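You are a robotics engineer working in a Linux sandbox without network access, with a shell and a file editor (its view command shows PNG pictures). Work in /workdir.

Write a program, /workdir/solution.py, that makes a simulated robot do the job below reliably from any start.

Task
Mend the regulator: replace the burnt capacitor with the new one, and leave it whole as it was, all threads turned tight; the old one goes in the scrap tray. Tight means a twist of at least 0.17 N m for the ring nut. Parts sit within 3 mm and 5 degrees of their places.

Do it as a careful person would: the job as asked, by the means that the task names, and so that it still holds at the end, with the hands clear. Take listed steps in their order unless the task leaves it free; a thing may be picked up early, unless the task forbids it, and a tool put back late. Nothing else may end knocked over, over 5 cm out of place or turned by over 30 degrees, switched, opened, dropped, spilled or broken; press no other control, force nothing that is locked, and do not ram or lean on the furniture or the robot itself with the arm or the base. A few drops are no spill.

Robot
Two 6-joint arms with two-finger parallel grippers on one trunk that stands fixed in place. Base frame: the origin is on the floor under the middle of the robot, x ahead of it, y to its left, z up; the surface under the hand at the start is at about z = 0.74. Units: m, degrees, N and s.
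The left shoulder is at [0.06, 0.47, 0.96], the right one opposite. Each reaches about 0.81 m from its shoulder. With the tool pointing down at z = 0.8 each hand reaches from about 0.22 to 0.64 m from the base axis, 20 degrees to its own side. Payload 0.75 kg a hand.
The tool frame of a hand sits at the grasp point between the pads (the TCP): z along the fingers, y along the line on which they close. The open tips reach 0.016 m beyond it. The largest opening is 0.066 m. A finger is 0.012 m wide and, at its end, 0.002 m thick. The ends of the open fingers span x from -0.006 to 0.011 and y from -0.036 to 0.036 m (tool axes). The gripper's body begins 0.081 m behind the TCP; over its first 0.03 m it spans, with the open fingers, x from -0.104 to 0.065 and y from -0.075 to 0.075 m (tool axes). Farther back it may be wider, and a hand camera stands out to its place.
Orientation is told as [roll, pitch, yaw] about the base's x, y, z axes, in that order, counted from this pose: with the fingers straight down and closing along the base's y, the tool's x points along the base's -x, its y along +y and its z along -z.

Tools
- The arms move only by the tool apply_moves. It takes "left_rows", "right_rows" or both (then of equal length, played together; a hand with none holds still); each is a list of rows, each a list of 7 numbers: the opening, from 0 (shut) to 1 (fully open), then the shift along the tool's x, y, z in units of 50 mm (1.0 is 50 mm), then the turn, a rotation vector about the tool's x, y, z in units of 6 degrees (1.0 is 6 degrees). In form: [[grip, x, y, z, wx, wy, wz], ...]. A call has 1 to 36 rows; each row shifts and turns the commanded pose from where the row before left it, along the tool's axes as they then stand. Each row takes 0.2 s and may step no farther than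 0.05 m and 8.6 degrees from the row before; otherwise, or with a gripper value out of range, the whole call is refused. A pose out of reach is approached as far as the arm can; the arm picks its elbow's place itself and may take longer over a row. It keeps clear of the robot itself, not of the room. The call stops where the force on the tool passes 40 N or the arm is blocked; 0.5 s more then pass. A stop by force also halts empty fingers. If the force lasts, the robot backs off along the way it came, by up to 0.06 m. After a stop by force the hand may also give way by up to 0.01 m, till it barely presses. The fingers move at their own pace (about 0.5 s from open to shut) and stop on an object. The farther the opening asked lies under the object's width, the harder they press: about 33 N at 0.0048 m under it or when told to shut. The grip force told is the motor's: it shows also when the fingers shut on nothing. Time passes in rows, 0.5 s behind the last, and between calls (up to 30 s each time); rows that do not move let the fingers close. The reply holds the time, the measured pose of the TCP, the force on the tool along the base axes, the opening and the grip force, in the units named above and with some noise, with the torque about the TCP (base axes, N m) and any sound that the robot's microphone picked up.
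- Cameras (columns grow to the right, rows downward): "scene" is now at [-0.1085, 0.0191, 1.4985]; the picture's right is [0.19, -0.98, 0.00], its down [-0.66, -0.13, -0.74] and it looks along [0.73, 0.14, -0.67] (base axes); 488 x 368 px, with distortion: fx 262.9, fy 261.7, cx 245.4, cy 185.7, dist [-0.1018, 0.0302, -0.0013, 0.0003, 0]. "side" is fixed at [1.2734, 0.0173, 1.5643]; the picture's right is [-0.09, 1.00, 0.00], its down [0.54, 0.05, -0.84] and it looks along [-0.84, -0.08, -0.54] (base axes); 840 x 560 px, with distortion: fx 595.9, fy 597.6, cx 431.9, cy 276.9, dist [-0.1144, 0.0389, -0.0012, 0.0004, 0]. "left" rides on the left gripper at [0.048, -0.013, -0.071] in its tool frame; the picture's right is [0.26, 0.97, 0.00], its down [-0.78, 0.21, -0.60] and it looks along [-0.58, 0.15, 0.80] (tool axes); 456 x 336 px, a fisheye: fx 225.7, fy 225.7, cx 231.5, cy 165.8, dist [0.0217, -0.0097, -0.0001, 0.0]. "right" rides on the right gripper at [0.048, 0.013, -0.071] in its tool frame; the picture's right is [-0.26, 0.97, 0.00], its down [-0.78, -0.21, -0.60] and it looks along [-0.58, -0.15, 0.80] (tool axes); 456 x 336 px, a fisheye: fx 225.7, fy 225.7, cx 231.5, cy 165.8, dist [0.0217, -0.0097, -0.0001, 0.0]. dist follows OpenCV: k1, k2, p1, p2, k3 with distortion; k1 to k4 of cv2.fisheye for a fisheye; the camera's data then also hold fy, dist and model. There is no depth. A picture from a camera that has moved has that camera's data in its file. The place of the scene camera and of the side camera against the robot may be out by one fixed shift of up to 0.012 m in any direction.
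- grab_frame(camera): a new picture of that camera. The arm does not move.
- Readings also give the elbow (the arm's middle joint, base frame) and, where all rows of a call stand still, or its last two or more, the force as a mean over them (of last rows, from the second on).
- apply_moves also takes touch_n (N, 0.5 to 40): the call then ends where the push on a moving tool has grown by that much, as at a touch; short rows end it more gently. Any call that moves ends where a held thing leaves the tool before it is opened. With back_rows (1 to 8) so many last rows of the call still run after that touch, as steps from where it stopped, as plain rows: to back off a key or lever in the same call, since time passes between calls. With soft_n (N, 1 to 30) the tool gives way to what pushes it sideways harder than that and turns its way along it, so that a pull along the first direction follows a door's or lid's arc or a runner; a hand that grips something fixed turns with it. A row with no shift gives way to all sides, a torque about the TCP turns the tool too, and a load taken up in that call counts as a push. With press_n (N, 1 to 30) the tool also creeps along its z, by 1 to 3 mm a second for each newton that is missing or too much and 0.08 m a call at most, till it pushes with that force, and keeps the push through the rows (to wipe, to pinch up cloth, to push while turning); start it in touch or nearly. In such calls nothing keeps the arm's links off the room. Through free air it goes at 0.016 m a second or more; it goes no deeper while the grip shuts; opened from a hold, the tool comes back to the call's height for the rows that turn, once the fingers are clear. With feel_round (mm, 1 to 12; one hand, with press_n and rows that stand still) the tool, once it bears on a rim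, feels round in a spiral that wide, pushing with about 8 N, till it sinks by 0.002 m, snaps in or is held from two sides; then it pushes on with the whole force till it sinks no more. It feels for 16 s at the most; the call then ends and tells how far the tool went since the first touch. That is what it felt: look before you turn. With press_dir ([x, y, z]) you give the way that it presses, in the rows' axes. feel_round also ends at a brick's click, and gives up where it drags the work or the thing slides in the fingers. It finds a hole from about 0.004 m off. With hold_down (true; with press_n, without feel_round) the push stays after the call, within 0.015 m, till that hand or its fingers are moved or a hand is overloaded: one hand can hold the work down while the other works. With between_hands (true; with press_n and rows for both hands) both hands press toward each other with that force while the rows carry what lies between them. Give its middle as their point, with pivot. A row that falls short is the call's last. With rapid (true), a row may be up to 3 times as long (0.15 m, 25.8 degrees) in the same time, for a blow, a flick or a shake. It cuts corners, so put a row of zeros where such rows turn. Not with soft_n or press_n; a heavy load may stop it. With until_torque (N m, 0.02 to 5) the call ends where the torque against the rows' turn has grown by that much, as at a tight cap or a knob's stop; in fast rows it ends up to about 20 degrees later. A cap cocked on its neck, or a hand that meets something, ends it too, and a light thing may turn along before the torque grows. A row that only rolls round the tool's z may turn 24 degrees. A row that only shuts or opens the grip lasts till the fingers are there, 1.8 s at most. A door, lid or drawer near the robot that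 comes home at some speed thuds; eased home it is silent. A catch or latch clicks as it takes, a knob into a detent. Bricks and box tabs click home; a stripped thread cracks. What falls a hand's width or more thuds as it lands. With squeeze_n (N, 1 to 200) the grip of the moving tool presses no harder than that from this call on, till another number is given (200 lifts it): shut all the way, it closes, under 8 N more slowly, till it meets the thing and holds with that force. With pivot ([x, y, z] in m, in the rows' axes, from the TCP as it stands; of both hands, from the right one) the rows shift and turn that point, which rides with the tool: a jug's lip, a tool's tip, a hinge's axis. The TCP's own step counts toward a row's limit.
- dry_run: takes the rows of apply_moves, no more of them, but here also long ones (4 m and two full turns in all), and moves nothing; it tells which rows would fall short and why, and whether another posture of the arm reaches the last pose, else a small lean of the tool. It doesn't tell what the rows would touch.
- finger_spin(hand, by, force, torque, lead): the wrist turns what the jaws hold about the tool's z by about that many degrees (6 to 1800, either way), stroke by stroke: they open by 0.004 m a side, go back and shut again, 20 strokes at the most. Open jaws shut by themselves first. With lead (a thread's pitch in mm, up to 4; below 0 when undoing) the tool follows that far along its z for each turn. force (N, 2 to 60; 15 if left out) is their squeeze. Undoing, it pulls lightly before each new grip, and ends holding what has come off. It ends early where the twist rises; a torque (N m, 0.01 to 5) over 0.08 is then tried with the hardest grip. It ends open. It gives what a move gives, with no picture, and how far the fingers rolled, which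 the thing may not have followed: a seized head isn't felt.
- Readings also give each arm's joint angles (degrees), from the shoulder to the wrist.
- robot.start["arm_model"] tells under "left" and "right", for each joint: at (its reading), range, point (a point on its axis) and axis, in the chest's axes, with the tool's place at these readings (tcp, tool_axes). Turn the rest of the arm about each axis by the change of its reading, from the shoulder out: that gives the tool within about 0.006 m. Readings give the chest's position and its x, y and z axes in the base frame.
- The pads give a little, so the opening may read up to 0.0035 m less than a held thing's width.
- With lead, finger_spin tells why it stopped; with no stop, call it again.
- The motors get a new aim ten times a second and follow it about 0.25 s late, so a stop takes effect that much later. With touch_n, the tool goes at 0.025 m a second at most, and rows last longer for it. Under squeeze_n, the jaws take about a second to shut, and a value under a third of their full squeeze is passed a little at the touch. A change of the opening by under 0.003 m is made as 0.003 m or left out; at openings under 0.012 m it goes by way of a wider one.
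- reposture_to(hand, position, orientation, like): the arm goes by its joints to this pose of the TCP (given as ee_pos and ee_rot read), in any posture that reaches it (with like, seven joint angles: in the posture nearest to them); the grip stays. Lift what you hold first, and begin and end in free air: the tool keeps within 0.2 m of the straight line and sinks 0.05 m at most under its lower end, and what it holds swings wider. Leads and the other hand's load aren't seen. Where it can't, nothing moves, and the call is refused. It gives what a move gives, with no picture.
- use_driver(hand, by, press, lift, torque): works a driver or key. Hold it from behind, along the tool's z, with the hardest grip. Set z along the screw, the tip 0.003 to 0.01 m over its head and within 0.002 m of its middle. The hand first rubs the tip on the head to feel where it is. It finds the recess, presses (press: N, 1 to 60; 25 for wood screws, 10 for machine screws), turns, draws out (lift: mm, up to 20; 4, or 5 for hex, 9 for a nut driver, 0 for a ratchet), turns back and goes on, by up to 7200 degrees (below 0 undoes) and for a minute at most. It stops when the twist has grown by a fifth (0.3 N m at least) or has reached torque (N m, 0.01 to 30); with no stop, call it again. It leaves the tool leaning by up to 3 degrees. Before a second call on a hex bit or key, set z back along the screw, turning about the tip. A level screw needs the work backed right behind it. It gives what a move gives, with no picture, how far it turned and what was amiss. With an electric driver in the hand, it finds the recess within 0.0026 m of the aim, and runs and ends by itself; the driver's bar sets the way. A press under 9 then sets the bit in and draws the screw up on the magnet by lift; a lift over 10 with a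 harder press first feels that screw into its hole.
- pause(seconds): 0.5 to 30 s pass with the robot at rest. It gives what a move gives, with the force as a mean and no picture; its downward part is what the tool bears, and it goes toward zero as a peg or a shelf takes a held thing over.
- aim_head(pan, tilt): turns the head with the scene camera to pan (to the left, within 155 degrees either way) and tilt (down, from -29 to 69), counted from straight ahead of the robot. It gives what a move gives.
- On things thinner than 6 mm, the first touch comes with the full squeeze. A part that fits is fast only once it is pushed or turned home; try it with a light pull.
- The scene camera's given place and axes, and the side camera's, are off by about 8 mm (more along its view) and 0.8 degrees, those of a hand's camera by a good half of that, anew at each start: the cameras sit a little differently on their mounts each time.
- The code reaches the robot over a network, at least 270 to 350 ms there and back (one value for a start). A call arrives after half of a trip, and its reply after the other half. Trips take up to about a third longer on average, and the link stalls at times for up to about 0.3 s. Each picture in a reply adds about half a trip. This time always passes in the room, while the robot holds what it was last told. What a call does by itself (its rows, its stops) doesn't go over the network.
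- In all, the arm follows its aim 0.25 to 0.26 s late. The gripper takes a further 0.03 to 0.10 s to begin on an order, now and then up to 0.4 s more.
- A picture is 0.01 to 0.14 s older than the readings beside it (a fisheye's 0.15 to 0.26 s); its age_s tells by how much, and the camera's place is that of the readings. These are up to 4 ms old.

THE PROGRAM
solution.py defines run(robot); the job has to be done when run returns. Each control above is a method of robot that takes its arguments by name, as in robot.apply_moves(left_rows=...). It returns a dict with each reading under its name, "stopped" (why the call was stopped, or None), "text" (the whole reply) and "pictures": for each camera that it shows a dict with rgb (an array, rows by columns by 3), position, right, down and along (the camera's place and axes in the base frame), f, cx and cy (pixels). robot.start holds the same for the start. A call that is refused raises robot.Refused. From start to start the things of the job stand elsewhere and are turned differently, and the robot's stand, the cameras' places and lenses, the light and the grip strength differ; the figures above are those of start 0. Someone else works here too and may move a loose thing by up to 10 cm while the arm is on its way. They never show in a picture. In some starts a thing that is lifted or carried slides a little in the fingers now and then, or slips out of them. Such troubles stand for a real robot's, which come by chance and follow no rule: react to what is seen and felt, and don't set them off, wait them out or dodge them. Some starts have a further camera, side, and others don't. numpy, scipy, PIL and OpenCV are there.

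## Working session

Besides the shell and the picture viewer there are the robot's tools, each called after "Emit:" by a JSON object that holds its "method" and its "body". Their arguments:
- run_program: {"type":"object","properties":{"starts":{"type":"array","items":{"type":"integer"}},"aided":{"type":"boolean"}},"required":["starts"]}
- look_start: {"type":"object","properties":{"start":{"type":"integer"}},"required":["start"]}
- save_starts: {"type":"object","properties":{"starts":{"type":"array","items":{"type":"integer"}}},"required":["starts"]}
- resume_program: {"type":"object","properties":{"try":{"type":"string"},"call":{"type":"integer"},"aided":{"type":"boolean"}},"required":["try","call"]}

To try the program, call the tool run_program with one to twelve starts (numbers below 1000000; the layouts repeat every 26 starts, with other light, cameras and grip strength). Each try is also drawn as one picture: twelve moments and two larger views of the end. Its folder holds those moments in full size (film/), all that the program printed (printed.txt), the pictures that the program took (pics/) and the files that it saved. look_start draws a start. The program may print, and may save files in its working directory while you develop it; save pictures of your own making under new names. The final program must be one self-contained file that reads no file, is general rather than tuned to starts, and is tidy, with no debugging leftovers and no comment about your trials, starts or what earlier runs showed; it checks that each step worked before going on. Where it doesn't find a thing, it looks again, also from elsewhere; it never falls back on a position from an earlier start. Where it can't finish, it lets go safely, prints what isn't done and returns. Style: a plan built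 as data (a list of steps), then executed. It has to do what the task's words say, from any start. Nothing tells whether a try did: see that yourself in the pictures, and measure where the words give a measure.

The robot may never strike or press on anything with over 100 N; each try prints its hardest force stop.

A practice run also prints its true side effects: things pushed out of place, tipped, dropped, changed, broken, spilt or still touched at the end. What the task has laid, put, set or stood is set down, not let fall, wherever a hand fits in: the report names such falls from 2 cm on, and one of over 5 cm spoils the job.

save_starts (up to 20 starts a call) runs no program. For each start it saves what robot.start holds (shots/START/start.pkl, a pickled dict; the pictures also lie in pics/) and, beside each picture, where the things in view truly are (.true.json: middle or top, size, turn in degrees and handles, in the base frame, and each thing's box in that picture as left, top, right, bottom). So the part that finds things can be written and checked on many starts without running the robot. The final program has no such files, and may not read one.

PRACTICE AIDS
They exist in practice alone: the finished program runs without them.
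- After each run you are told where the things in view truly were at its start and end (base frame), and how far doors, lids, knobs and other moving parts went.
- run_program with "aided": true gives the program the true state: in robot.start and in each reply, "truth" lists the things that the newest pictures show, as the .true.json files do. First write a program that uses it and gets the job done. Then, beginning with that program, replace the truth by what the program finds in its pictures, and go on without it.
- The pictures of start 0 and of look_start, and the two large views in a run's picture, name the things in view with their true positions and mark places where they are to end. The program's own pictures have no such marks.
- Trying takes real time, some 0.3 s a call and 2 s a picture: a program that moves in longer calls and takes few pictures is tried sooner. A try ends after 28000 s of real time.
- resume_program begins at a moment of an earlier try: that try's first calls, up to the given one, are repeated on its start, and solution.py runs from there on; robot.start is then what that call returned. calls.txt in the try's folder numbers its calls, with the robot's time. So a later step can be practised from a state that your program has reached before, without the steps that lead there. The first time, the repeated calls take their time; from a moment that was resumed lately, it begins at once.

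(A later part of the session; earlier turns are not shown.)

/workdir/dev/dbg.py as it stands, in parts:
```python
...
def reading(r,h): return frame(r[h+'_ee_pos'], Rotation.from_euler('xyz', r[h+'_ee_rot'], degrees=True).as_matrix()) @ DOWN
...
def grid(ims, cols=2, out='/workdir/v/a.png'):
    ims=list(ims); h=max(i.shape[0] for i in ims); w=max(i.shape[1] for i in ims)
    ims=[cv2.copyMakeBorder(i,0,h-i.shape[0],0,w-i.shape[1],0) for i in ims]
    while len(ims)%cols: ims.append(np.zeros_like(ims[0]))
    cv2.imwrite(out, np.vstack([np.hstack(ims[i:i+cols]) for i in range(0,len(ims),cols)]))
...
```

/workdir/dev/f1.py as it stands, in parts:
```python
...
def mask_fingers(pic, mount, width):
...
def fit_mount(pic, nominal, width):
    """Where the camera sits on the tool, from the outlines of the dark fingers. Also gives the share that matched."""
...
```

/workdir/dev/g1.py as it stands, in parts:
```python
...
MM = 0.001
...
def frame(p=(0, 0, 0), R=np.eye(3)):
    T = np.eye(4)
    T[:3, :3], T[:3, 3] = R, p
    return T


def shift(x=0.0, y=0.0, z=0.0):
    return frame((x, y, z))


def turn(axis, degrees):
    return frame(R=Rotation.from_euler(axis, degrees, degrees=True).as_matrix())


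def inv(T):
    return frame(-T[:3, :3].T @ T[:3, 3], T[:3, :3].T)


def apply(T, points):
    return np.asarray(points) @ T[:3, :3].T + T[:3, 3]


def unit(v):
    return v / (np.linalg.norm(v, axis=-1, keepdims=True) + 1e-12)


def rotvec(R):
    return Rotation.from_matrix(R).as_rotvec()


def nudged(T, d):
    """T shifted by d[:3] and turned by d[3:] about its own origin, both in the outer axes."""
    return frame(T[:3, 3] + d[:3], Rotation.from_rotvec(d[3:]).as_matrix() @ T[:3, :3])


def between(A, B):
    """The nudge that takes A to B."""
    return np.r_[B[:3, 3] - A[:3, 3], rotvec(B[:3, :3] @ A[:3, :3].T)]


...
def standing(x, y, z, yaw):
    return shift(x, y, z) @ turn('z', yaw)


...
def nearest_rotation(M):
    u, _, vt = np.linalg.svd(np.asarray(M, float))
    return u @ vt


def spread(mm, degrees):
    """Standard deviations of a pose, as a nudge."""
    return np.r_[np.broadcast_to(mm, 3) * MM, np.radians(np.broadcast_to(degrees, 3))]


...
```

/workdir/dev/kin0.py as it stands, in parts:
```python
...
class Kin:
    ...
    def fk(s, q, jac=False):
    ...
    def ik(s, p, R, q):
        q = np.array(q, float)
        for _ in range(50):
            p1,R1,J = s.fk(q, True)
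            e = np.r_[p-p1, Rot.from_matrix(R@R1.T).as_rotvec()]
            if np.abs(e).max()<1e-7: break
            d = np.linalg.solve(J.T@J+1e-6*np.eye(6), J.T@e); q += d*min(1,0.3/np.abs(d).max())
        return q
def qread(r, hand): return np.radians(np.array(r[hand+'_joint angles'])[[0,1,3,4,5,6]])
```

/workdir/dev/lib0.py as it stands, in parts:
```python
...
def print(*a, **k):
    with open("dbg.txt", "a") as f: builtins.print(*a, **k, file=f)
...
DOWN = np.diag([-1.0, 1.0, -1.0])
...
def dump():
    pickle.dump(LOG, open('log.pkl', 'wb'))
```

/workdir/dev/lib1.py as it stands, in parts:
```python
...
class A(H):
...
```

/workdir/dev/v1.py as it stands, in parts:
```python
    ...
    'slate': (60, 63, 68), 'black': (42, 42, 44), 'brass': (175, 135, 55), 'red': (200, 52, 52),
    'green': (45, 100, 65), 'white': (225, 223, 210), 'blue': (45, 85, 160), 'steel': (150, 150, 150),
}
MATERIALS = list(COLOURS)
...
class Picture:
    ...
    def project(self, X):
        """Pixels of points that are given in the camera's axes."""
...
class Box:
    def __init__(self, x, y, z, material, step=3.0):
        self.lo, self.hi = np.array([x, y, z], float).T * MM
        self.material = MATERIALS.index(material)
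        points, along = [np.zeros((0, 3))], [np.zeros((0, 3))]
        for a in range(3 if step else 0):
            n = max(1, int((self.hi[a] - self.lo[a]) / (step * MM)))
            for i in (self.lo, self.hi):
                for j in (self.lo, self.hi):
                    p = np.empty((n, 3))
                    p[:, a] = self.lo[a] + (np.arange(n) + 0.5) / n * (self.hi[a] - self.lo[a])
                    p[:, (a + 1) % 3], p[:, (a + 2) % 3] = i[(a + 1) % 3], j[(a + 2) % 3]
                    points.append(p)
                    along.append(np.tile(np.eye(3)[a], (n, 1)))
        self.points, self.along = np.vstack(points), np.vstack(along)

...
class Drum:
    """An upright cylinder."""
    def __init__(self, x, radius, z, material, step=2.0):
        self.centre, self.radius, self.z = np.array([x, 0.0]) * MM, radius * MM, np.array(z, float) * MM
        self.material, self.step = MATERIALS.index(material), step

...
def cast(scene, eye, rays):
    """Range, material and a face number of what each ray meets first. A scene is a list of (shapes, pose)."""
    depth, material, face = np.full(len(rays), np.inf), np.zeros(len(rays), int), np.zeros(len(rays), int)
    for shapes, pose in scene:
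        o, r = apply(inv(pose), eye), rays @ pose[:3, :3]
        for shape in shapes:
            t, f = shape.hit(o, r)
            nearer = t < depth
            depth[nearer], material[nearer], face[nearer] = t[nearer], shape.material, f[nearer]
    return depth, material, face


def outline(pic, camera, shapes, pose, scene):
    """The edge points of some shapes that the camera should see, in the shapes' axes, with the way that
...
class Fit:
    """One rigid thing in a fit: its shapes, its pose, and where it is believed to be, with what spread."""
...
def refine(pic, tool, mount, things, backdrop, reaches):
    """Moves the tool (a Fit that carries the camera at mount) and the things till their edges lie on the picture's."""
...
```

View /workdir/start0/pics/000_scene.png

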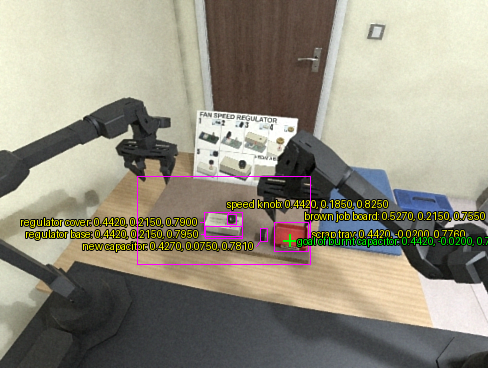

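View /workdir/start0/pics/000_side.png

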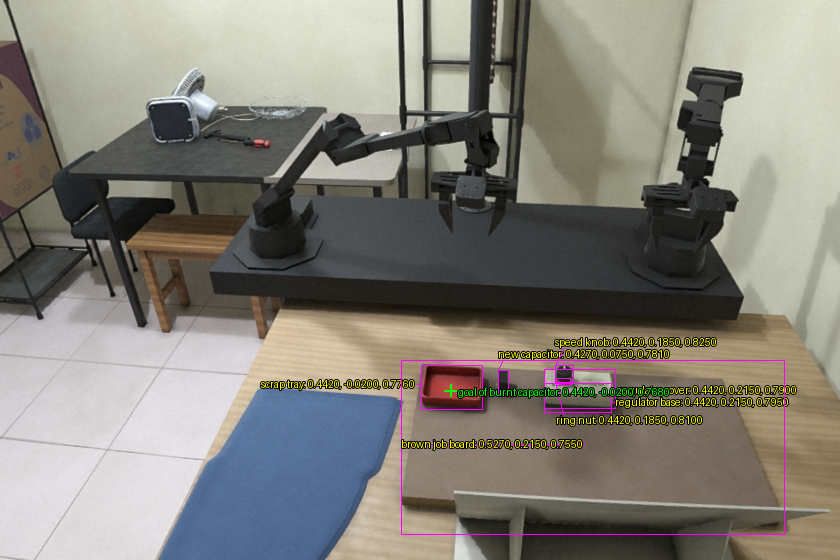

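```bash
cd /workdir; cat shots/0/pics/000_side.true.json 2>/dev/null | head -c 3000; ls shots/0 shots/0/pics; cat dev/e6.py; cat dev/e5.py; cat dev/mont.py
```

```text
{"time_s": 0.0, "things": [{"name": "regulator cover", "centre": [0.442, 0.215, 0.79], "size": [0.12, 0.058, 0.031], "yaw": -90.0, "tilt": 0, "foot_top_z": [0.775, 0.806], "box": [544, 369, 615, 408]}, {"name": "new capacitor", "centre": [0.427, 0.075, 0.781], "size": [0.018, 0.036, 0.031], "yaw": -90.0, "tilt": 0, "foot_top_z": [0.766, 0.797], "box": [498, 370, 508, 393]}, {"name": "ring nut", "centre": [0.442, 0.185, 0.81], "size": [0.025, 0.025, 0.009], "yaw": -90.0, "tilt": 0, "foot_top_z": [0.806, 0.815], "box": [556, 378, 570, 385]}, {"name": "speed knob", "centre": [0.442, 0.185, 0.825], "size": [0.03, 0.03, 0.016], "yaw": -90.0, "tilt": 0, "foot_top_z": [0.817, 0.833], "box": [555, 365, 573, 382]}, {"name": "scrap tray", "top": [0.442, -0.02, 0.768], "size": [0.104, 0.084], "yaw": -90.0}, {"name": "scrap tray", "centre": [0.442, -0.02, 0.776], "size": [0.11, 0.09, 0.025], "yaw": -90.0, "tilt": 0, "foot_top_z": [0.764, 0.789], "box": [421, 365, 482, 409]}, {"name": "regulator base", "centre": [0.442, 0.215, 0.795], "size": [0.12, 0.058, 0.062], "yaw": -90.0, "tilt": 0, "foot_top_z": [0.764, 0.826], "box": [544, 383, 611, 412]}, {"name": "brown job board", "centre": [0.527, 0.215, 0.755], "size": [0.6, 0.32, 0.031], "yaw": -90.0, "tilt": 0, "foot_top_z": [0.74, 0.771], "box": [401, 360, 784, 534]}]}shots/0:
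pics
start.pkl

shots/0/pics:
000_left.json
000_left.png
000_left.true.json
000_right.json
000_right.png
000_right.true.json
000_scene.json
000_scene.png
000_scene.true.json
000_side.json
000_side.png
000_side.true.json
def run(robot):
    R = A(robot, 'right'); D = rpy2R([0,0,0])
    try:
        R.servo([0.31,-0.25,0.95], D, n=1); R.servo([0.31,-0.06,0.90], D, n=1)
        rz = lambda a: Rot.from_euler('z',a,degrees=True).as_matrix()
        for i in range(6): R.go(tag='zero')
        for i in range(10): R.go(R=R.R@rz(0.5), tag='roll')
        for i in range(10): R.go(R.p-[0,0,0.001], tag='dn1')
        for i in range(10): R.go(R.p-[0,0,0.005], tag='dn5')
        for i in range(10): R.go(R.p-[0,0,0.001], R.R@rz(0.05), tag='dn1r')
        for i in range(10): R.go(R.p-[0,0,0.001], R.R@rz(0.5), nmin=3, tag='dn1r3')
    finally:
        dump()
def run(robot):
    rng = np.random.default_rng(1)
    L = A(robot, 'left'); R = A(robot, 'right'); D = rpy2R([0,0,0])
    cov = [t for t in robot.start['truth'] if t['name']=='regulator cover'][0]['centre']
    try:
        L.servo([0.33,0.30,1.0], D, n=1); R.servo([0.31,-0.25,0.95], D, n=1)
        R.servo([0.31,-0.06,0.82], D, n=1)
        q0 = R.K.ik(R.p, R.R, R.qm()); q = q0.copy()
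        for i in range(45):
            q = q + rng.normal(size=6)*WID*rng.choice([0.15,0.4,1.0]) - 0.1*(q-q0)
            R.go(*R.K.fk(q), tag='id')
        for p, rpy in [([0.31,-0.06,0.86],[0,0,0]),([0.31,-0.06,0.89],[0,0,0]),([0.31,-0.06,0.86],[0,0,0]),([0.33,-0.06,0.86],[0,0,0]),([0.31,-0.06,0.86],[0,0,0]),([0.31,-0.04,0.86],[0,0,0]),([0.31,-0.06,0.86],[0,0,0]),
                       ([0.31,-0.06,0.86],[0,0,45]),([0.31,-0.06,0.86],[0,0,90]),([0.31,-0.06,0.86],[0,0,0]),([0.35,0,0.88],[30,0,90]),([0.40,0,0.9],[0,-30,0]),([0.40,-0.1,0.92],[0,0,30]),([0.31,-0.25,0.95],[0,0,0])]:
            R.servo(p, rpy2R(rpy), n=1, tag='pose'); R.go(nmin=1, tag='pose'); R.shot('cal')
        X,Y = cov[:2]
        for p, rpy in [([X-0.04,Y+0.05,0.92],[0,0,0]),([X-0.04,Y+0.05,0.87],[0,0,0]),([X-0.04,Y+0.05,0.87],[0,0,-45]),([X,Y+0.05,0.87],[0,0,-90]),([X,Y+0.02,0.86],[-30,0,-90]),([X,Y+0.02,0.86],[-45,0,-90]),([0.31,0.05,0.86],[-45,0,-90]),([0.31,0.0,0.86],[0,0,0]),([0.35,0.05,0.86],[0,-30,0])]:
            L.servo(p, rpy2R(rpy), n=1, tag='pose'); L.go(nmin=1, tag='pose'); L.shot('cal')
    finally:
        dump()
import sys, cv2, numpy as np
# mont.py out scale cols files...
out, sc, cols = sys.argv[1], float(sys.argv[2]), int(sys.argv[3])
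ims = []
for f in sys.argv[4:]:
    im = cv2.resize(cv2.imread(f), None, fx=sc, fy=sc, interpolation=cv2.INTER_CUBIC if sc>1 else cv2.INTER_AREA)
    cv2.putText(im, f.split('/')[-1], (5, 14), 0, 0.5, (0,255,255), 1); ims.append(im)
h = max(i.shape[0] for i in ims); w = max(i.shape[1] for i in ims)
ims = [cv2.copyMakeBorder(i,0,h-i.shape[0],0,w-i.shape[1],0) for i in ims]
while len(ims) % cols: ims.append(np.zeros_like(ims[0]))
cv2.imwrite(out, np.vstack([np.hstack(ims[i:i+cols]) for i in range(0, len(ims), cols)]))
```

```bash
cd /workdir/dev; cat > t8.py <<'E'
for f in ('g1','dbg'): exec(open(f+'.py').read())
from kin0 import Kin, qread
for s in (0,4,9,10):
    st=pickle.load(open(f'../shots/{s}/start.pkl','rb')); L=pickle.load(open(f'../runs/007_start{s}/log.pkl','rb'))
    K=Kin(st,'right'); D=[];TT=[];Q=[]
    for l in L:
        if l[0]!='id': continue
        r=l[4]; rd=reading(r,'right'); q=K.ik(rd[:3,3],rd[:3,:3],qread(r,'right')); qc=K.ik(l[2],l[3],q)
        p,R,J=K.fk(q,True); F=np.array(r['right_wrist_force']); T=np.array(r['right_ft_torque'])
        w=p-0.2*R[:,2]
        Jw=np.array([J[:3,j]+np.cross(J[3:,j],w-p) for j in range(3)])
        tau=np.r_[Jw@F, J[3:,3:].T@T]; tau2=J.T@np.r_[F,T]
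        D.append(np.degrees(qc-q)); TT.append(np.r_[tau,tau2]); Q.append(np.degrees(q))
    D=np.array(D);TT=np.array(TT);Q=np.array(Q); dQ=np.diff(Q,axis=0)
    print('start',s)
    for j in range(6):
        o=[]
        for k in (j,j+6):
            a,b=np.polyfit(TT[:,k],D[:,j],1); res=D[:,j]-a*TT[:,k]-b
            up=dQ[:,j]>0.15; dn=dQ[:,j]<-0.15
            o.append(f'deg/Nm {a:6.2f} b {b:5.2f} res {res.std():.2f} tau+ {TT[1:,k][up].mean():5.2f}({TT[1:,k][up].std():.2f}) tau- {TT[1:,k][dn].mean():5.2f}({TT[1:,k][dn].std():.2f})')
        print(j+1,' | '.join(o), f'| d+ {D[1:,j][up].mean():.2f}({D[1:,j][up].std():.2f}) d- {D[1:,j][dn].mean():.2f}({D[1:,j][dn].std():.2f})')
print(st['arm_model']['right'])
E
python3 t8.py 2>&1 | grep -v Warn | cut -c1-900
```

```text
start 0
1 deg/Nm  -0.28 b -0.07 res 0.11 tau+ -0.25(0.20) tau- -0.01(0.16) | deg/Nm  -0.29 b -0.07 res 0.11 tau+ -0.24(0.21) tau- -0.00(0.14) | d+ 0.00(0.07) d- -0.10(0.10)
2 deg/Nm  -0.33 b  0.07 res 0.19 tau+ -1.84(0.29) tau-  3.35(0.05) | deg/Nm  -0.31 b -0.02 res 0.48 tau+ -1.41(0.80) tau-  1.56(1.20) | d+ 0.66(0.21) d- -1.07(0.04)
3 deg/Nm  -0.19 b -0.01 res 0.25 tau+ -1.05(0.26) tau-  1.25(0.35) | deg/Nm  -0.07 b -0.05 res 0.27 tau+ -2.50(1.15) tau-  1.85(1.17) | d+ 0.11(0.29) d- -0.33(0.24)
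4 deg/Nm  -0.74 b -0.11 res 0.16 tau+ -0.10(0.03) tau-  0.09(0.03) | deg/Nm  -0.58 b -0.13 res 0.16 tau+ -0.11(0.09) tau-  0.06(0.05) | d+ -0.04(0.12) d- -0.22(0.15)
5 deg/Nm  -0.47 b -0.02 res 0.23 tau+ -0.15(0.21) tau-  0.23(0.12) | deg/Nm  -0.07 b -0.02 res 0.24 tau+  0.16(1.57) tau- -0.44(1.11) | d+ -0.03(0.24) d- -0.09(0.31)
6 deg/Nm   0.88 b -0.01 res 0.18 tau+ -0.01(0.05) tau-  0.02(0.03) | deg/Nm   0.90 b -0.01 res 0.18 tau+ -0.01(0.05) tau-  0.02(0.03) | d+ 0.00(0.28) d- 0.02(0.20)
start 4
1 deg/Nm  -0.12 b -0.03 res 0.13 tau+  0.38(0.00) tau- -0.02(0.05) | deg/Nm  -0.12 b -0.03 res 0.13 tau+  0.36(0.00) tau- -0.05(0.08) | d+ -0.01(0.00) d- -0.02(0.17)
2 deg/Nm  -0.31 b -0.19 res 0.15 tau+ -1.81(0.33) tau-  3.29(0.41) | deg/Nm  -0.26 b -0.18 res 0.46 tau+ -0.70(1.34) tau-  1.07(0.95) | d+ 0.37(0.10) d- -1.18(0.13)
3 deg/Nm  -0.17 b  0.34 res 0.25 tau+ -0.62(0.80) tau-  1.35(0.90) | deg/Nm  -0.07 b  0.31 res 0.26 tau+ -1.42(1.73) tau-  2.34(2.18) | d+ 0.71(0.18) d- 0.04(0.18)
4 deg/Nm  -0.58 b  0.03 res 0.15 tau+ -0.07(0.05) tau-  0.11(0.05) | deg/Nm  -0.45 b  0.03 res 0.15 tau+ -0.06(0.06) tau-  0.10(0.06) | d+ 0.05(0.10) d- -0.11(0.16)
5 deg/Nm  -0.28 b -0.23 res 0.23 tau+ -0.27(0.17) tau-  0.22(0.26) | deg/Nm  -0.01 b -0.21 res 0.24 tau+  0.88(1.81) tau-  0.30(0.93) | d+ -0.21(0.16) d- -0.36(0.25)
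6 deg/Nm   0.43 b -0.06 res 0.16 tau+  0.01(0.03) tau-  0.02(0.06) | deg/Nm   0.42 b -0.06 res 0.16 tau+  0.01(0.03) tau-  0.02(0.07) | d+ -0.01(0.19) d- 0.02(0.13)
start 9
1 deg/Nm  -0.16 b  0.02 res 0.10 tau+  0.02(0.00) tau-  0.21(0.12) | deg/Nm  -0.17 b  0.02 res 0.10 tau+ -0.06(0.00) tau-  0.20(0.13) | d+ 0.09(0.00) d- -0.01(0.01)
2 deg/Nm  -0.31 b -0.09 res 0.13 tau+ -1.58(0.21) tau-  3.34(0.13) | deg/Nm  -0.33 b -0.09 res 0.42 tau+ -0.16(0.95) tau-  1.76(0.80) | d+ 0.51(0.07) d- -1.21(0.14)
3 deg/Nm  -0.17 b  0.13 res 0.23 tau+ -0.97(0.53) tau-  1.18(0.39) | deg/Nm  -0.07 b  0.11 res 0.24 tau+ -1.91(0.76) tau-  1.85(1.25) | d+ 0.36(0.17) d- -0.13(0.24)
4 deg/Nm  -0.23 b  0.11 res 0.12 tau+ -0.13(0.02) tau-  0.11(0.01) | deg/Nm  -0.25 b  0.12 res 0.12 tau+ -0.15(0.07) tau-  0.21(0.06) | d+ 0.06(0.08) d- 0.02(0.10)
5 deg/Nm  -0.25 b -0.15 res 0.20 tau+ -0.28(0.18) tau-  0.28(0.18) | deg/Nm  -0.02 b -0.15 res 0.21 tau+  0.71(1.30) tau- -0.18(1.18) | d+ -0.17(0.18) d- -0.18(0.25)
6 deg/Nm  -0.06 b -0.07 res 0.20 tau+  0.00(0.05) tau- -0.01(0.06) | deg/Nm  -0.05 b -0.07 res 0.20 tau+  0.00(0.05) tau- -0.01(0.06) | d+ -0.01(0.16) d- -0.08(0.14)
start 10
1 deg/Nm  -0.22 b  0.01 res 0.09 tau+ -0.03(0.12) tau-  0.29(0.15) | deg/Nm  -0.20 b  0.01 res 0.10 tau+ -0.03(0.20) tau-  0.25(0.17) | d+ 0.05(0.04) d- -0.06(0.03)
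2 deg/Nm  -0.30 b -0.11 res 0.13 tau+ -1.97(0.33) tau-  3.63(0.50) | deg/Nm  -0.24 b -0.17 res 0.49 tau+ -0.85(1.35) tau-  1.32(0.73) | d+ 0.46(0.15) d- -1.09(0.20)
3 deg/Nm  -0.25 b  0.15 res 0.24 tau+ -1.08(0.70) tau-  1.77(0.34) | deg/Nm  -0.10 b  0.10 res 0.28 tau+ -2.57(1.46) tau-  2.81(1.22) | d+ 0.45(0.22) d- -0.30(0.22)
4 deg/Nm  -0.72 b  0.16 res 0.13 tau+ -0.07(0.07) tau-  0.09(0.02) | deg/Nm  -0.51 b  0.17 res 0.13 tau+  0.01(0.07) tau-  0.07(0.07) | d+ 0.16(0.07) d- 0.12(0.11)
5 deg/Nm  -0.28 b -0.11 res 0.26 tau+ -0.15(0.19) tau-  0.20(0.12) | deg/Nm  -0.01 b -0.12 res 0.27 tau+  0.39(1.83) tau- -0.29(1.88) | d+ -0.11(0.15) d- -0.16(0.27)
6 deg/Nm  -0.32 b -0.08 res 0.18 tau+  0.02(0.02) tau-  0.02(0.05) | deg/Nm  -0.33 b -0.08 res 0.18 tau+  0.02(0.02) tau-  0.02(0.05) | d+ 0.10(0.23) d- -0.12(0.09)
{'at': [52.32, 18.51, 0.0, 80.65, 0.01, 81.83, 52.0], 'range': [[-175.0, 175.0], [-104.0, 70.0], [0.0, 0.0], [2.0, 178.0], [-175.0, 175.0], [-105.0, 126.0], [-175.0, 175.0]], 'point': [[0.06, -0.47, -0.048], [0.06, -0.47, 0.0], [0.06, -0.47, 0.0], [0.1527, -0.3499, 0.2656], [0.2734, -0.1937, 0.2337], [0.3338, -0.1155, 0.2178], [0.3327, -0.117, 0.1131]], 'axis': [[0.0, 0.0, 1.0], [-0.7914, 0.6113, 0.0], [0.0, 0.0, 0.0], [-0.7914, 0.6113, 0.0], [0.6035, 0.7813, -0.1593], [-0.7914, 0.6113, 0.0002], [-0.0107, -0.0136, -0.9999]], 'slides': [False, False, False, False, False, False, False], 'tcp': [0.3317, -0.1182, 0.0181], 'tool_axes': [[-0.9999, -0.0046, 0.01], [-0.0047, 0.9999, -0.0135], [-0.0099, -0.0136, -0.9999]]}
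```

```bash
cd /workdir; python3 dev/mont.py v/a.png 0.6 3 shots/6/pics/000_side.png shots/8/pics/000_side.png shots/1/pics/000_side.png shots/6/pics/000_scene.png shots/8/pics/000_scene.png shots/1/pics/000_scene.png 2>&1 | tail -1; ls shots/*/pics/000_side.png | tr '\n' ' '
```

```text
shots/0/pics/000_side.png shots/1/pics/000_side.png shots/10/pics/000_side.png shots/11/pics/000_side.png shots/12/pics/000_side.png shots/13/pics/000_side.png shots/14/pics/000_side.png shots/15/pics/000_side.png shots/16/pics/000_side.png shots/17/pics/000_side.png shots/18/pics/000_side.png shots/19/pics/000_side.png shots/2/pics/000_side.png shots/20/pics/000_side.png shots/21/pics/000_side.png shots/22/pics/000_side.png shots/23/pics/000_side.png shots/24/pics/000_side.png shots/25/pics/000_side.png shots/3/pics/000_side.png shots/4/pics/000_side.png shots/5/pics/000_side.png shots/6/pics/000_side.png shots/7/pics/000_side.png shots/8/pics/000_side.png shots/9/pics/000_side.png 
```

View /workdir/v/a.png

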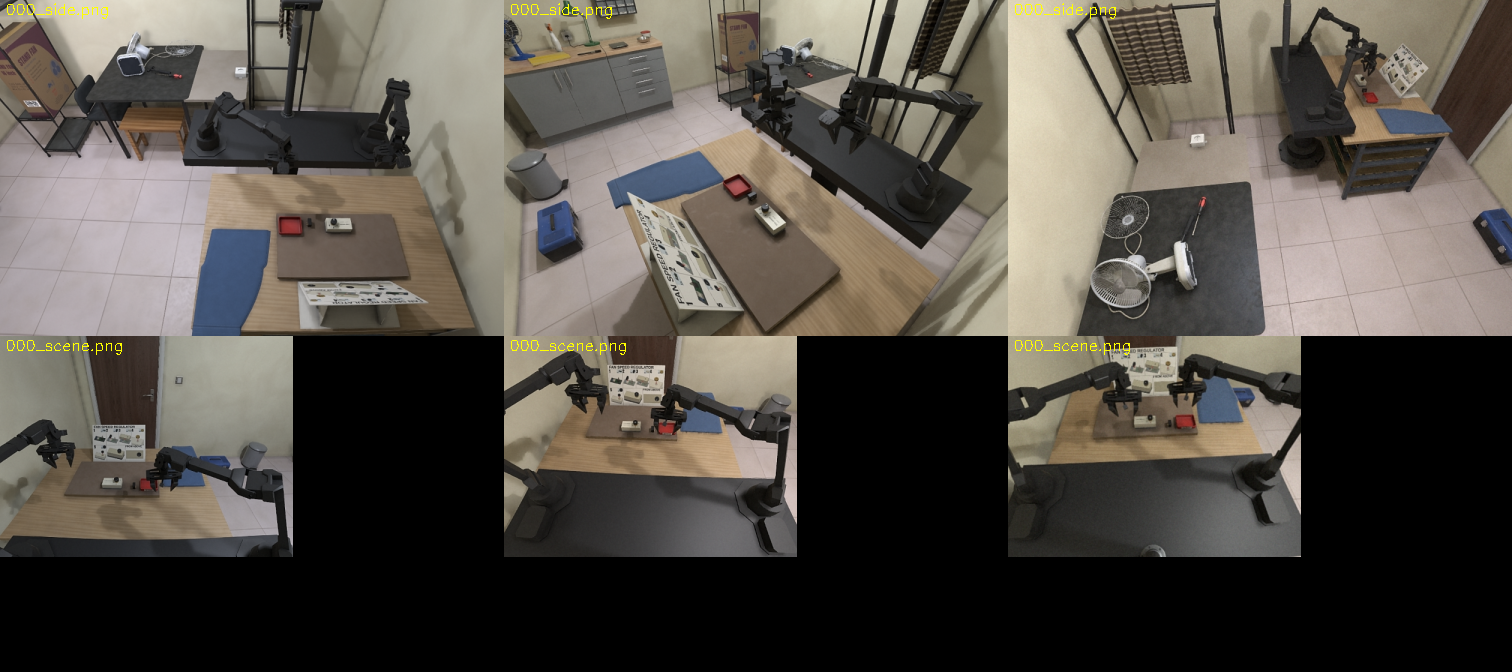

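```bash
cd /workdir; cat > dev/t9.py <<'E'
for f in ('g1','v1','dbg'): exec(open('dev/'+f+'.py').read())
C=[]
for s in range(26):
    st=pickle.load(open(f'shots/{s}/start.pkl','rb')); pic=Picture(st['pictures']['side'])
    for h in ('left','right'):
        T=reading(st,h); c=apply(T,[0,0,-0.09]); v=apply(inv(pic.told),c); uv=pic.project(v); d=unit(c-pic.told[:3,3])@T[:3,:3]
        sc=pic.data['f']/np.linalg.norm(v)
        if 60<uv[0]<pic.size[1]-60 and 60<uv[1]<pic.size[0]-60: C.append((sc*abs(d[1])**2,sc*abs(d[2]),s,h,uv,sc,pic))
ims=[]
for key in (0,1):
  for c in sorted(C,key=lambda c:-c[key])[:3]:
    r=0.17*c[5]; M=np.array([[200/r,0,200-c[4][0]*200/r],[0,200/r,200-c[4][1]*200/r]])
    ims.append(cv2.warpAffine(((c[6].rgb[:,:,::-1]/255.)**0.55*255).astype(np.uint8),M,(400,400),flags=cv2.INTER_CUBIC))
grid(ims,3)
E
python3 dev/t9.py
```

```text
(no output)
```

View /workdir/v/a.png

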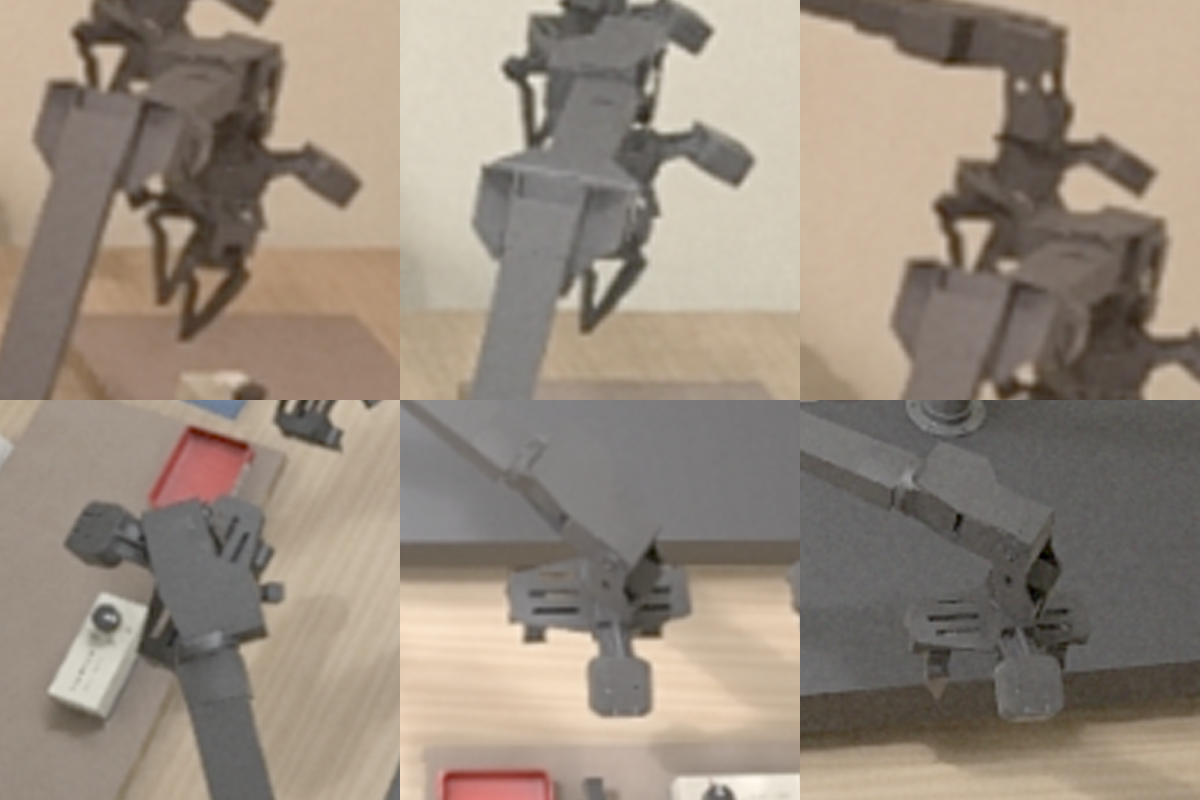

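```bash
cd /workdir/dev; cat > m1.py <<'E'


# ---------------------------------------------------------------- arms

JOINTS = [0, 1, 3, 4, 5, 6]
WRIST = 0.2
OPENING = 0.066
GIVE = np.radians([0.3, 0.32, 0.28, 0.4, 0.4, 0.0])
DRAG = np.radians([[-0.04, -1.07, -0.38, -0.04, -0.1, 0.0], [0.04, 0.59, 0.35, 0.04, 0.1, 0.0]])


class Arm:
    """The kinematics of one arm."""

    def __init__(self, start, side):
        model = start['arm_model'][side]
        chest = frame(start['chest position'], nearest_rotation(np.array(start['chest axes']).T))
        self.at, self.range = np.radians(model['at'])[JOINTS], np.radians(model['range'])[JOINTS]
        self.points = apply(chest, np.array(model['point'])[JOINTS])
        self.axes = unit(np.array(model['axis'])[JOINTS]) @ chest[:3, :3].T
        self.tool = chest @ frame(model['tcp'], nearest_rotation(np.array(model['tool_axes']).T))
        self.shoulder = self.points[1]

    def chain(self, q):
        """The tool's pose and its Jacobian."""
        R, t, axes, points = np.eye(3), np.zeros(3), np.empty((6, 3)), np.empty((6, 3))
        for j in range(6):
            axes[j], points[j] = R @ self.axes[j], R @ self.points[j] + t
            R = R @ cv2.Rodrigues(self.axes[j] * (q[j] - self.at[j]))[0]
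            t = points[j] - R @ self.points[j]
        T = frame(t, R) @ self.tool
        return T, np.vstack([np.cross(axes, T[:3, 3] - points).T, axes.T])

    def forward(self, q):
        return self.chain(q)[0]

    def solve(self, T, q):
        for _ in range(25):
            now, J = self.chain(q)
            miss = between(now, T)
            if abs(miss).max() < 2e-6:
                break
            step = np.linalg.solve(J.T @ J + 1e-5 * np.eye(6), J.T @ miss)
            q = q + step * min(1.0, 0.3 / abs(step).max())
        return q

    def stretch(self, T):
        """How far the wrist is from the shoulder with the tool at T."""
        return np.linalg.norm(apply(T, [0, 0, -WRIST]) - self.shoulder)


def line(A, B, step, degrees=5.5):
    """Poses on the straight way from A to B, without A."""
    dist, angle = gap(A, B)
    n = max(1, int(np.ceil(max(dist / step, angle / degrees))))
    return [nudged(A, between(A, B) * (i + 1) / n) for i in range(n)]


class Hand:
    """Moves one hand to true poses, making up for the joints' friction and for the offsets that its camera finds."""

    def __init__(self, link, start, side):
        self.link, self.side, self.arm = link, side, Arm(start, side)
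        self.offset, self.drag, self.grip = np.zeros(6), DRAG.copy(), 1.0
        self.update(start)

    def update(self, reply):
        value = lambda name: np.array(reply[f'{self.side}_{name}'], float)
        self.read = frame(value('ee_pos'), Rotation.from_euler('xyz', value('ee_rot'), degrees=True).as_matrix()) @ DOWN
        self.q = self.arm.solve(self.read, np.radians(value('joint angles'))[JOINTS])
        self.force, self.torque = value('wrist_force'), value('ft_torque')
        self.width, self.squeeze = float(value('width')), float(value('grasp_force'))

    @property
    def pose(self):
        return self.arm.forward(self.q + self.offset)

    def lead(self):
        """How far each joint's aim lies beyond the joint, judged by its motor's torque."""
        T, J = self.arm.chain(self.q)
        lever = J[:3, :3].T - np.cross(J[3:, :3].T, WRIST * T[:3, 2])
        return -GIVE * np.r_[lever @ self.force, J[3:, 3:].T @ self.torque]

    def rows(self, path, grip):
        """Rows that take the hand along a path of true poses, and each joint's last travel."""
        q, lead = self.q, self.lead()
        aims, travel = [self.arm.forward(q + lead)], np.zeros(6)
        for i, pose in enumerate(path):
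            step = self.arm.solve(pose, q + self.offset) - self.offset - q
            travel = np.where(step * travel > 0, travel + step, step)
            lead = lead + (np.where(step > 0, self.drag[1], self.drag[0]) - lead) * np.minimum(1, abs(travel) / np.radians(0.08))
            if i == 0:
                aims += line(aims[-1], self.arm.forward(q + lead), 0.04)
            q = q + step
            aims += line(aims[-1], self.arm.forward(q + lead), 0.048, 8.0)
        steps = [inv(a) @ b for a, b in zip(aims, aims[1:])]
        return [row(grip, s[:3, 3], rotvec(s[:3, :3])) for s in steps], travel

    def send(self, rows, **options):
        for i in range(0, len(rows), 36):
            reply = self.link.call('apply_moves', **{self.side + '_rows': rows[i:i + 36]}, **options)
            if reply['stopped']:
                break
        self.grip = rows[-1][0]
        return reply['stopped']

    def move(self, *poses, grip=None, step=0.03, **options):
        """Goes through the poses; tells why it was stopped, if it was."""
        path = [self.pose]
        for pose in poses:
            path += line(path[-1], pose, step)
        rows, travel = self.rows(path[1:], self.grip if grip is None else grip)
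        stopped = self.send(rows + [row(rows[-1][0])] * 2, **options)
        if not stopped and not options:
            seen = np.clip(self.lead(), DRAG[0] - np.radians(0.5), DRAG[1] + np.radians(0.5))
            for k, moved in enumerate((travel < -np.radians(1), travel > np.radians(1))):
                self.drag[k, 1:3] += 0.5 * (moved * (seen - self.drag[k]))[1:3]
        return stopped

    def settle(self, pose, mm=0.8, tries=5, **options):
        """Goes to a pose and corrects till the hand reads it."""
        for _ in range(tries):
            stopped = self.move(pose, **options)
            dist, angle = gap(self.pose, pose)
            if stopped or (dist < mm * MM and angle < 0.6 * mm):
                break
        return stopped

    def fingers(self, width, **options):
        return self.send([row(min(1.0, width / OPENING))], **options)


def row(grip, move=(0, 0, 0), spin=(0, 0, 0)):
    return [float(v) for v in (grip, *np.divide(move, 0.05), *np.degrees(spin) / 6)]


class Link:
    """Passes calls to the robot and their readings to the hands."""

    def __init__(self, robot):
        self.robot = robot
        self.hands = [Hand(self, robot.start, side) for side in ('left', 'right')]

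    def call(self, name, **arguments):
        reply = getattr(self.robot, name)(**arguments)
        for hand in self.hands:
            if hand.side + '_ee_pos' in reply:
                hand.update(reply)
        return reply
E
cat > harness.py <<'E'


# ================================================================ DEV HARNESS
import builtins, pickle, time, os, traceback
np.set_printoptions(suppress=True, linewidth=220, precision=1)
def note(*a):
    with open('dbg.txt', 'a') as f: builtins.print(*a, file=f)
def rpy(T): return Rotation.from_matrix((T @ DOWN)[:3, :3]).as_euler('xyz', degrees=True)
def fmt(T): return f'{T[:3,3]*1000}{rpy(T)}'
def fmo(T): return f"{T[:3,3]*1000}{Rotation.from_matrix(T[:3,:3]).as_euler('xyz', degrees=True)}"
def mmdeg(d): return np.r_[d[:3]*1000, np.degrees(d[3:])]
DEV = {'n': 0, 'truth': None, 'pics': 0}
_call = Link.call
def call(self, name, **a):
    r = _call(self, name, **a); DEV['n'] += 1
    if r.get('truth'): DEV['truth'] = r['truth']
    s = f"#{DEV['n']} {name[:6]} t={r.get('time_s')}"
    for h in self.hands:
        if (h.side + '_rows' in a or a.get('hand') == h.side) and name != 'dry_run':
            s += f" {h.side[0].upper()}{len(a.get(h.side + '_rows', []))} {fmt(h.pose)} F{h.force} T{np.round(h.torque*100).astype(int)} w{h.width*1000:.1f} g{h.squeeze:.0f}"
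    s += ' ' + ' '.join(f'{k}={np.round(v,2) if not isinstance(v,str) else v}' for k, v in a.items() if 'rows' not in k)
    extra = [l for l in r['text'].split('\n') if l.strip() and not l.startswith(('left_', 'right_', 'time_s', 'chest', 'head', 'left joints', 'right joints'))]
    note(s, ('STOP ' + str(r['stopped'])[:100]) if r.get('stopped') else '', extra if extra and name != 'grab_frame' else '')
    return r
Link.call = call
def truth(name): return [t for t in DEV['truth'] if t['name'] == name and 'centre' in t][0]
def checkpoint(job, tag):
    robot, job.link.robot = job.link.robot, None
    def plain(o):
        return o
    with open(f"ck_{DEV['n']:03d}_{tag}.pkl", 'wb') as f:
        P = pickle.Pickler(f); P.persistent_id = lambda o: o.__name__ if isinstance(o, type) and globals().get(o.__name__) is o and o.__module__ == __name__ else None
        P.dump((job, DEV))
    job.link.robot = robot
    note(f"== checkpoint {DEV['n']} {tag}")
def restore(robot, path):
    with open(path, 'rb') as f:
        U = pickle.Unpickler(f); U.persistent_load = lambda n: globals()[n]
        job, dev = U.load()
    DEV.update(dev); job.link.robot = robot
    return job
def draw(pic, camera, scene, only=None, sc=2, gamma=0.8):
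    im = cv2.resize(((pic.rgb[:, :, ::-1] / 255.) ** gamma * 255).astype(np.uint8), None, fx=sc, fy=sc, interpolation=cv2.INTER_CUBIC)
    cs, _ = cv2.findContours(cv2.resize(pic.blocked.astype(np.uint8), None, fx=sc, fy=sc, interpolation=cv2.INTER_NEAREST), cv2.RETR_LIST, cv2.CHAIN_APPROX_SIMPLE); cv2.drawContours(im, cs, -1, (255, 100, 0), 1)
    for shapes, pose in (only or scene):
        P, D, ch = outline(pic, camera, shapes, pose, scene)
        if not len(P): continue
        for u, c in zip((pic.project(apply(inv(camera) @ pose, P)) + 0.5) * sc - 0.5, ch): cv2.circle(im, tuple(np.round(u * 16).astype(int)), 12, (0, 255, 0) if c.any() else (255, 0, 255), -1, cv2.LINE_AA, 4)
    return im
def grid(ims, cols=2, out='/workdir/v/a.png'):
    ims = list(ims); h = max(i.shape[0] for i in ims); w = max(i.shape[1] for i in ims)
    ims = [cv2.copyMakeBorder(i, 0, h - i.shape[0], 0, w - i.shape[1], 0) for i in ims]
    while len(ims) % cols: ims.append(np.zeros_like(ims[0]))
    cv2.imwrite(out, np.vstack([np.hstack(ims[i:i + cols]) for i in range(0, len(ims), cols)]))
E
cat > t10.py <<'E'
for f in ('g1','v1','f1','m1','harness'): exec(open(f+'.py').read())
st=pickle.load(open('../shots/0/start.pkl','rb'))
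L=Hand(None,st,'left'); R=Hand(None,st,'right')
def G(B,x,y,z,yaw,tilt): return B@shift(x*MM,y*MM,z*MM)@turn('y',-tilt)@turn('z',yaw)@DOWN
def trace(h,poses):
    q=h.q; T=h.pose; lo=hi=q
    for P in poses:
        for p in line(T,P,0.03): q=h.arm.solve(p,q); lo=np.minimum(lo,q); hi=np.maximum(hi,q)
        T=P; print('  ',fmt(P),np.degrees(q).round(0),round(h.arm.stretch(P),3))
    print('   lo',np.degrees(lo).round(0),'hi',np.degrees(hi).round(0))
W=standing(.32,-.02,.74,-90)
for X,Y in ((.442,.215),(.442,.015),(.542,.165)):
  B=standing(X,Y,.764,-90)
  for yaw in (0,180):
    print(X,Y,yaw); trace(L,[G(B,0,0,120,90,0),G(B,0,0,25,yaw,10),G(W,0,0,25,yaw,10),G(W,0,0,50,yaw,45),G(W,-45,0,50,yaw,55)])
print(np.degrees(L.arm.range))
E
python3 t10.py
```

```text
0.442 0.215 0
   [442. 215. 884.][0. 0. 0.] [34. 26. 88.  0. 66. 34.] 0.476
   [442. 215. 789.][  0. -10. -90.] [ 30.  33.  98.  12.  45. -68.] 0.442
   [320. -20. 765.][  0. -10. -90.] [ 60.  49.  71.   6.  51. -33.] 0.524
   [320. -20. 790.][ -0. -45. -90.] [  53.   39.   99.   83.   25. -111.] 0.436
   [320.  25. 790.][ -0. -55. -90.] [  47.   37.  112.  112.   37. -144.] 0.387
   lo [  20.   -9.   71.    0.   24. -144.] hi [ 60.  49. 112. 112.  89.  34.]
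0.442 0.215 180
   [442. 215. 884.][0. 0. 0.] [34. 26. 88.  0. 66. 34.] 0.476
   [442. 215. 789.][ 0. 10. 90.] [ 30.  33.  98.  12.  45. 112.] 0.442
   [320. -20. 765.][ 0. 10. 90.] [ 60.  49.  71.   6.  51. 147.] 0.524
   [320. -20. 790.][-0. 45. 90.] [53. 39. 99. 84. 25. 69.] 0.436
   [320.  25. 790.][-0. 55. 90.] [ 47.  37. 112. 112.  37.  35.] 0.387
   lo [20. -9. 71.  0. 24. 20.] hi [ 60.  49. 112. 112.  89. 147.]
0.442 0.015 0
   [442.  15. 884.][0. 0. 0.] [ 50.  65.  15.   0. 100.  50.] 0.607
   [442.  15. 789.][  0. -10. -90.] [ 48.  56.  52.   7.  65. -45.] 0.569
   [320. -20. 765.][  0. -10. -90.] [ 60.  49.  71.   6.  51. -33.] 0.524
   [320. -20. 790.][ -0. -45. -90.] [  53.   39.   99.   83.   25. -111.] 0.436
   [320.  25. 790.][ -0. -55. -90.] [  47.   37.  112.  112.   37. -144.] 0.387
   lo [  20.   -9.   15.   -0.   24. -144.] hi [ 60.  65. 112. 112. 100.  50.]
0.442 0.015 180
   [442.  15. 884.][0. 0. 0.] [ 50.  65.  15.   0. 100.  50.] 0.607
   [442.  15. 789.][ 0. 10. 90.] [ 48.  56.  52.   7.  65. 135.] 0.569
   [320. -20. 765.][ 0. 10. 90.] [ 60.  49.  71.   6.  51. 147.] 0.524
   [320. -20. 790.][-0. 45. 90.] [53. 39. 99. 84. 25. 69.] 0.436
   [320.  25. 790.][-0. 55. 90.] [ 47.  37. 112. 112.  37.  35.] 0.387
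   lo [20. -9. 15.  0. 24. 20.] hi [ 60.  66. 112. 112. 100. 147.]
0.542 0.165 0
   [542. 165. 884.][0. 0. 0.] [32. 51. 42.  0. 87. 32.] 0.584
   [542. 165. 789.][  0. -10. -90.] [ 29.  52.  59.  10.  64. -65.] 0.553
   [320. -20. 765.][  0. -10. -90.] [ 60.  49.  71.   6.  51. -33.] 0.524
   [320. -20. 790.][ -0. -45. -90.] [  53.   39.   99.   83.   25. -111.] 0.436
   [320.  25. 790.][ -0. -55. -90.] [  47.   37.  112.  112.   37. -144.] 0.387
   lo [  20.   -9.   42.    0.   24. -144.] hi [ 60.  52. 112. 112.  89.  32.]
0.542 0.165 180
   [542. 165. 884.][0. 0. 0.] [32. 51. 42.  0. 87. 32.] 0.584
   [542. 165. 789.][ 0. 10. 90.] [ 29.  52.  59.  10.  64. 115.] 0.553
   [320. -20. 765.][ 0. 10. 90.] [ 60.  49.  71.   6.  51. 147.] 0.524
   [320. -20. 790.][-0. 45. 90.] [53. 39. 99. 84. 25. 69.] 0.436
   [320.  25. 790.][-0. 55. 90.] [ 47.  37. 112. 112.  37.  35.] 0.387
   lo [20. -9. 42.  0. 24. 20.] hi [ 60.  52. 112. 112.  89. 147.]
[[-175.  175.]
 [-104.   70.]
 [   2.  178.]
 [-175.  175.]
 [-105.  126.]
 [-175.  175.]]
```

```bash
cd /workdir/dev; python3 - <<'E'
s=open('v1.py').read()
s=s.replace("""    def __init__(self, x, y, z, material, step=3.0):
        self.lo, self.hi = np.array([x, y, z], float).T * MM
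        self.material = MATERIALS.index(material)
""","""    def __init__(self, x, y, z, material, step=3.0, sides=None):
        self.lo, self.hi = np.array([x, y, z], float).T * MM
        self.materials = np.array([MATERIALS.index(m) for m in (sides or material, sides or material, material)])
""")
s=s.replace("self.material, self.step = MATERIALS.index(material), step","self.materials, self.step = np.full(3, MATERIALS.index(material)), step")
s=s.replace("t[nearer], shape.material, f[nearer]","t[nearer], shape.materials[f[nearer]], f[nearer]")
s=s.replace("'steel': (150, 150, 150),","'steel': (150, 150, 150),\n    'board edge': (110, 88, 62),")
open('v1.py','w').write(s)
s=open('m1.py').read()
s=s.replace("def rows(self, path, grip):","def rows(self, path, grip, push):")
s=s.replace('''"""Rows that take the hand along a path of true poses, and each joint's last travel."""''','''"""Rows that take the hand along a path of true poses and end with a push, and each joint's last travel."""''')
s=s.replace("""        steps = [inv(a) @ b""","""        if push is not None:
            strain = GIVE * (self.arm.chain(q)[1][:3].T @ push)
            aims += line(aims[-1], self.arm.forward(q + lead + strain), 0.005)
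        steps = [inv(a) @ b""")
s=s.replace("def move(self, *poses, grip=None, step=0.03, **options):","def move(self, *poses, grip=None, step=0.03, push=None, **options):")
s=s.replace("self.grip if grip is None else grip)","self.grip if grip is None else grip, push)")
s=s.replace("if not stopped and not options:","if not stopped and not options and push is None:")
open('m1.py','w').write(s)
E
cat > x0.py <<'E'
BOARD=[Box((-300,300),(-160,160),(0,24),'board',8,'board edge')]
BASE=[Box((-60,60),(-29,29),(0,11),'slate')]
COVER=[Box((-60,60),(-29,29),(11,42),'cream')]; NUT=[Drum(30,12.5,(42,51),'brass')]; KNOB=[Drum(30,14.7,(53,68.5),'black')]
TRAY=[Box((-55,55),(-45,45),(0,25),'red',0)]; CAP=[Box((-9,9),(-18,18),(7,31),'black')]
TABLE=[Box((-2000,2000),(-2000,2000),(-10,0),'table',0)]
def G(B,x,y,z,yaw=0,tilt=0): return B@shift(x*MM,y*MM,z*MM)@turn('y',-tilt)@turn('z',yaw)@DOWN
def up(T,mm): return shift(z=mm*MM)@T
def tpose(name):
    t=truth(name); return standing(*t['centre'][:2],t['foot_top_z'][0],t['yaw'])
class Job:
    def __init__(s, robot):
        s.link=Link(robot); s.L,s.R=s.link.hands; DEV['truth']=robot.start['truth']
        for h in s.link.hands:
            pic=Picture(robot.start['pictures'][h.side]); h.mount,sc=fit_mount(pic,inv(h.read)@pic.told,OPENING); note('mount',sc); h.looked=False
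        s.board=tpose('brown job board'); s.B=tpose('regulator base'); s.tray=tpose('scrap tray'); s.cap=tpose('new capacitor'); s.reg=BASE+COVER+NUT+KNOB
    def shot(s,h,tag):
        r=s.link.call('grab_frame',camera=h.side if not isinstance(h,str) else h)
        d=r['pictures'][h.side if not isinstance(h,str) else h]
        if not isinstance(h,str): pickle.dump((d,h.pose,h.mount,h.width,r.get('truth')),open(f"p_{DEV['n']:03d}_{tag}.pkl",'wb'))
        note('   truth',[(t['name'].split()[-1],*np.round(np.array(t['centre'][:2])*1000).tolist(),t['foot_top_z'][0],t['yaw'],t['tilt']) for t in r['truth'] if 'centre' in t and 'board' not in t['name'] and 'tray' not in t['name']])
        return Picture(d)
    def look(s,h,tag='look'):
        pic=s.shot(h,tag); mask_fingers(pic,h.mount,h.width)
        s.B=tpose('regulator base')
        tool=Fit(None,h.pose,spread(3,1.2) if h.looked else spread(8,3)); z=spread(.3,.2)
        th=[Fit(BOARD,s.board,z),Fit(s.reg,s.B,z)]; bd=[(TRAY,s.tray),(TABLE,shift(z=.74))]
        refine(pic,tool,h.mount,th,bd,(12,8,5,3,2,2) if h.looked else (24,16,10,6,3,2,2)); h.looked=True
        h.offset=h.arm.solve(tool.pose,h.q+h.offset)-h.q
        note('   look',h.side,'true-read',mmdeg(between(h.read,h.pose)),'scores',np.round([t.score*10 for t in th]),'tool in B',fmt(inv(s.B)@h.pose))
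        cv2.imwrite(f"l_{DEV['n']:03d}_{tag}.png",draw(pic,h.pose@h.mount,[(t.shapes,t.pose) for t in th]+bd))
W=standing(.32,-.02,.74,-90)
def carry(j):
    L,R=j.L,j.R
    R.move(shift(.30,-.28,.97)@DOWN)
    L.move(G(j.B,0,0,180,90,10),G(j.B,0,0,110,180,10)); j.look(L)
    L.settle(G(j.B,0,0,75,180,10),1.5); j.look(L)
    L.settle(G(j.B,0,0,34,180,10),1.0,step=0.015); L.fingers(0)
    T=L.pose; L.move(up(T,40),step=0.015); j.shot(L,'held'); grasp=inv(j.B)@T
    L.move(up(W@grasp,64),step=0.02); L.settle(up(W@grasp,15),2); L.move(up(W@grasp,-3),step=0.005); L.fingers(1)
    L.move(G(W,0,0,100,180,10)); j.look(L)
E
cat > x1.py <<'E'
def run(robot):
    j=Job(robot); L,R=j.L,j.R
    carry(j); checkpoint(j,'carried')
    L.move(G(j.B,-10,0,95,180,48),grip=0); j.look(L)
    L.settle(G(j.B,-10,0,62,180,48),1.5); j.look(L)
    L.move(G(j.B,-10,0,52,180,48),step=0.005,push=np.array([0,0,-15.])); j.shot(L,'hold'); checkpoint(j,'hold')
    R.move(G(j.B,60,0,160,90,0)); j.look(R)
    for yaw,tilt in ((0,0),(0,-15),(90,0),(90,-15),(45,0)):
        rows,_=R.rows(line(R.pose,G(j.B,30,0,130,yaw,tilt),0.03)+line(G(j.B,30,0,130,yaw,tilt),G(j.B,30,0,68,yaw,tilt),0.01),1,None)
        note(yaw,tilt,len(rows)); j.link.call('dry_run',right_rows=rows)
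    j.shot('side','side')
E
cat > mk.sh <<'E'
cd /workdir/dev; cat g1.py v1.py f1.py m1.py harness.py "$@" > ../solution.py
E
sh mk.sh x0.py x1.py
```

```text
(no output)
```

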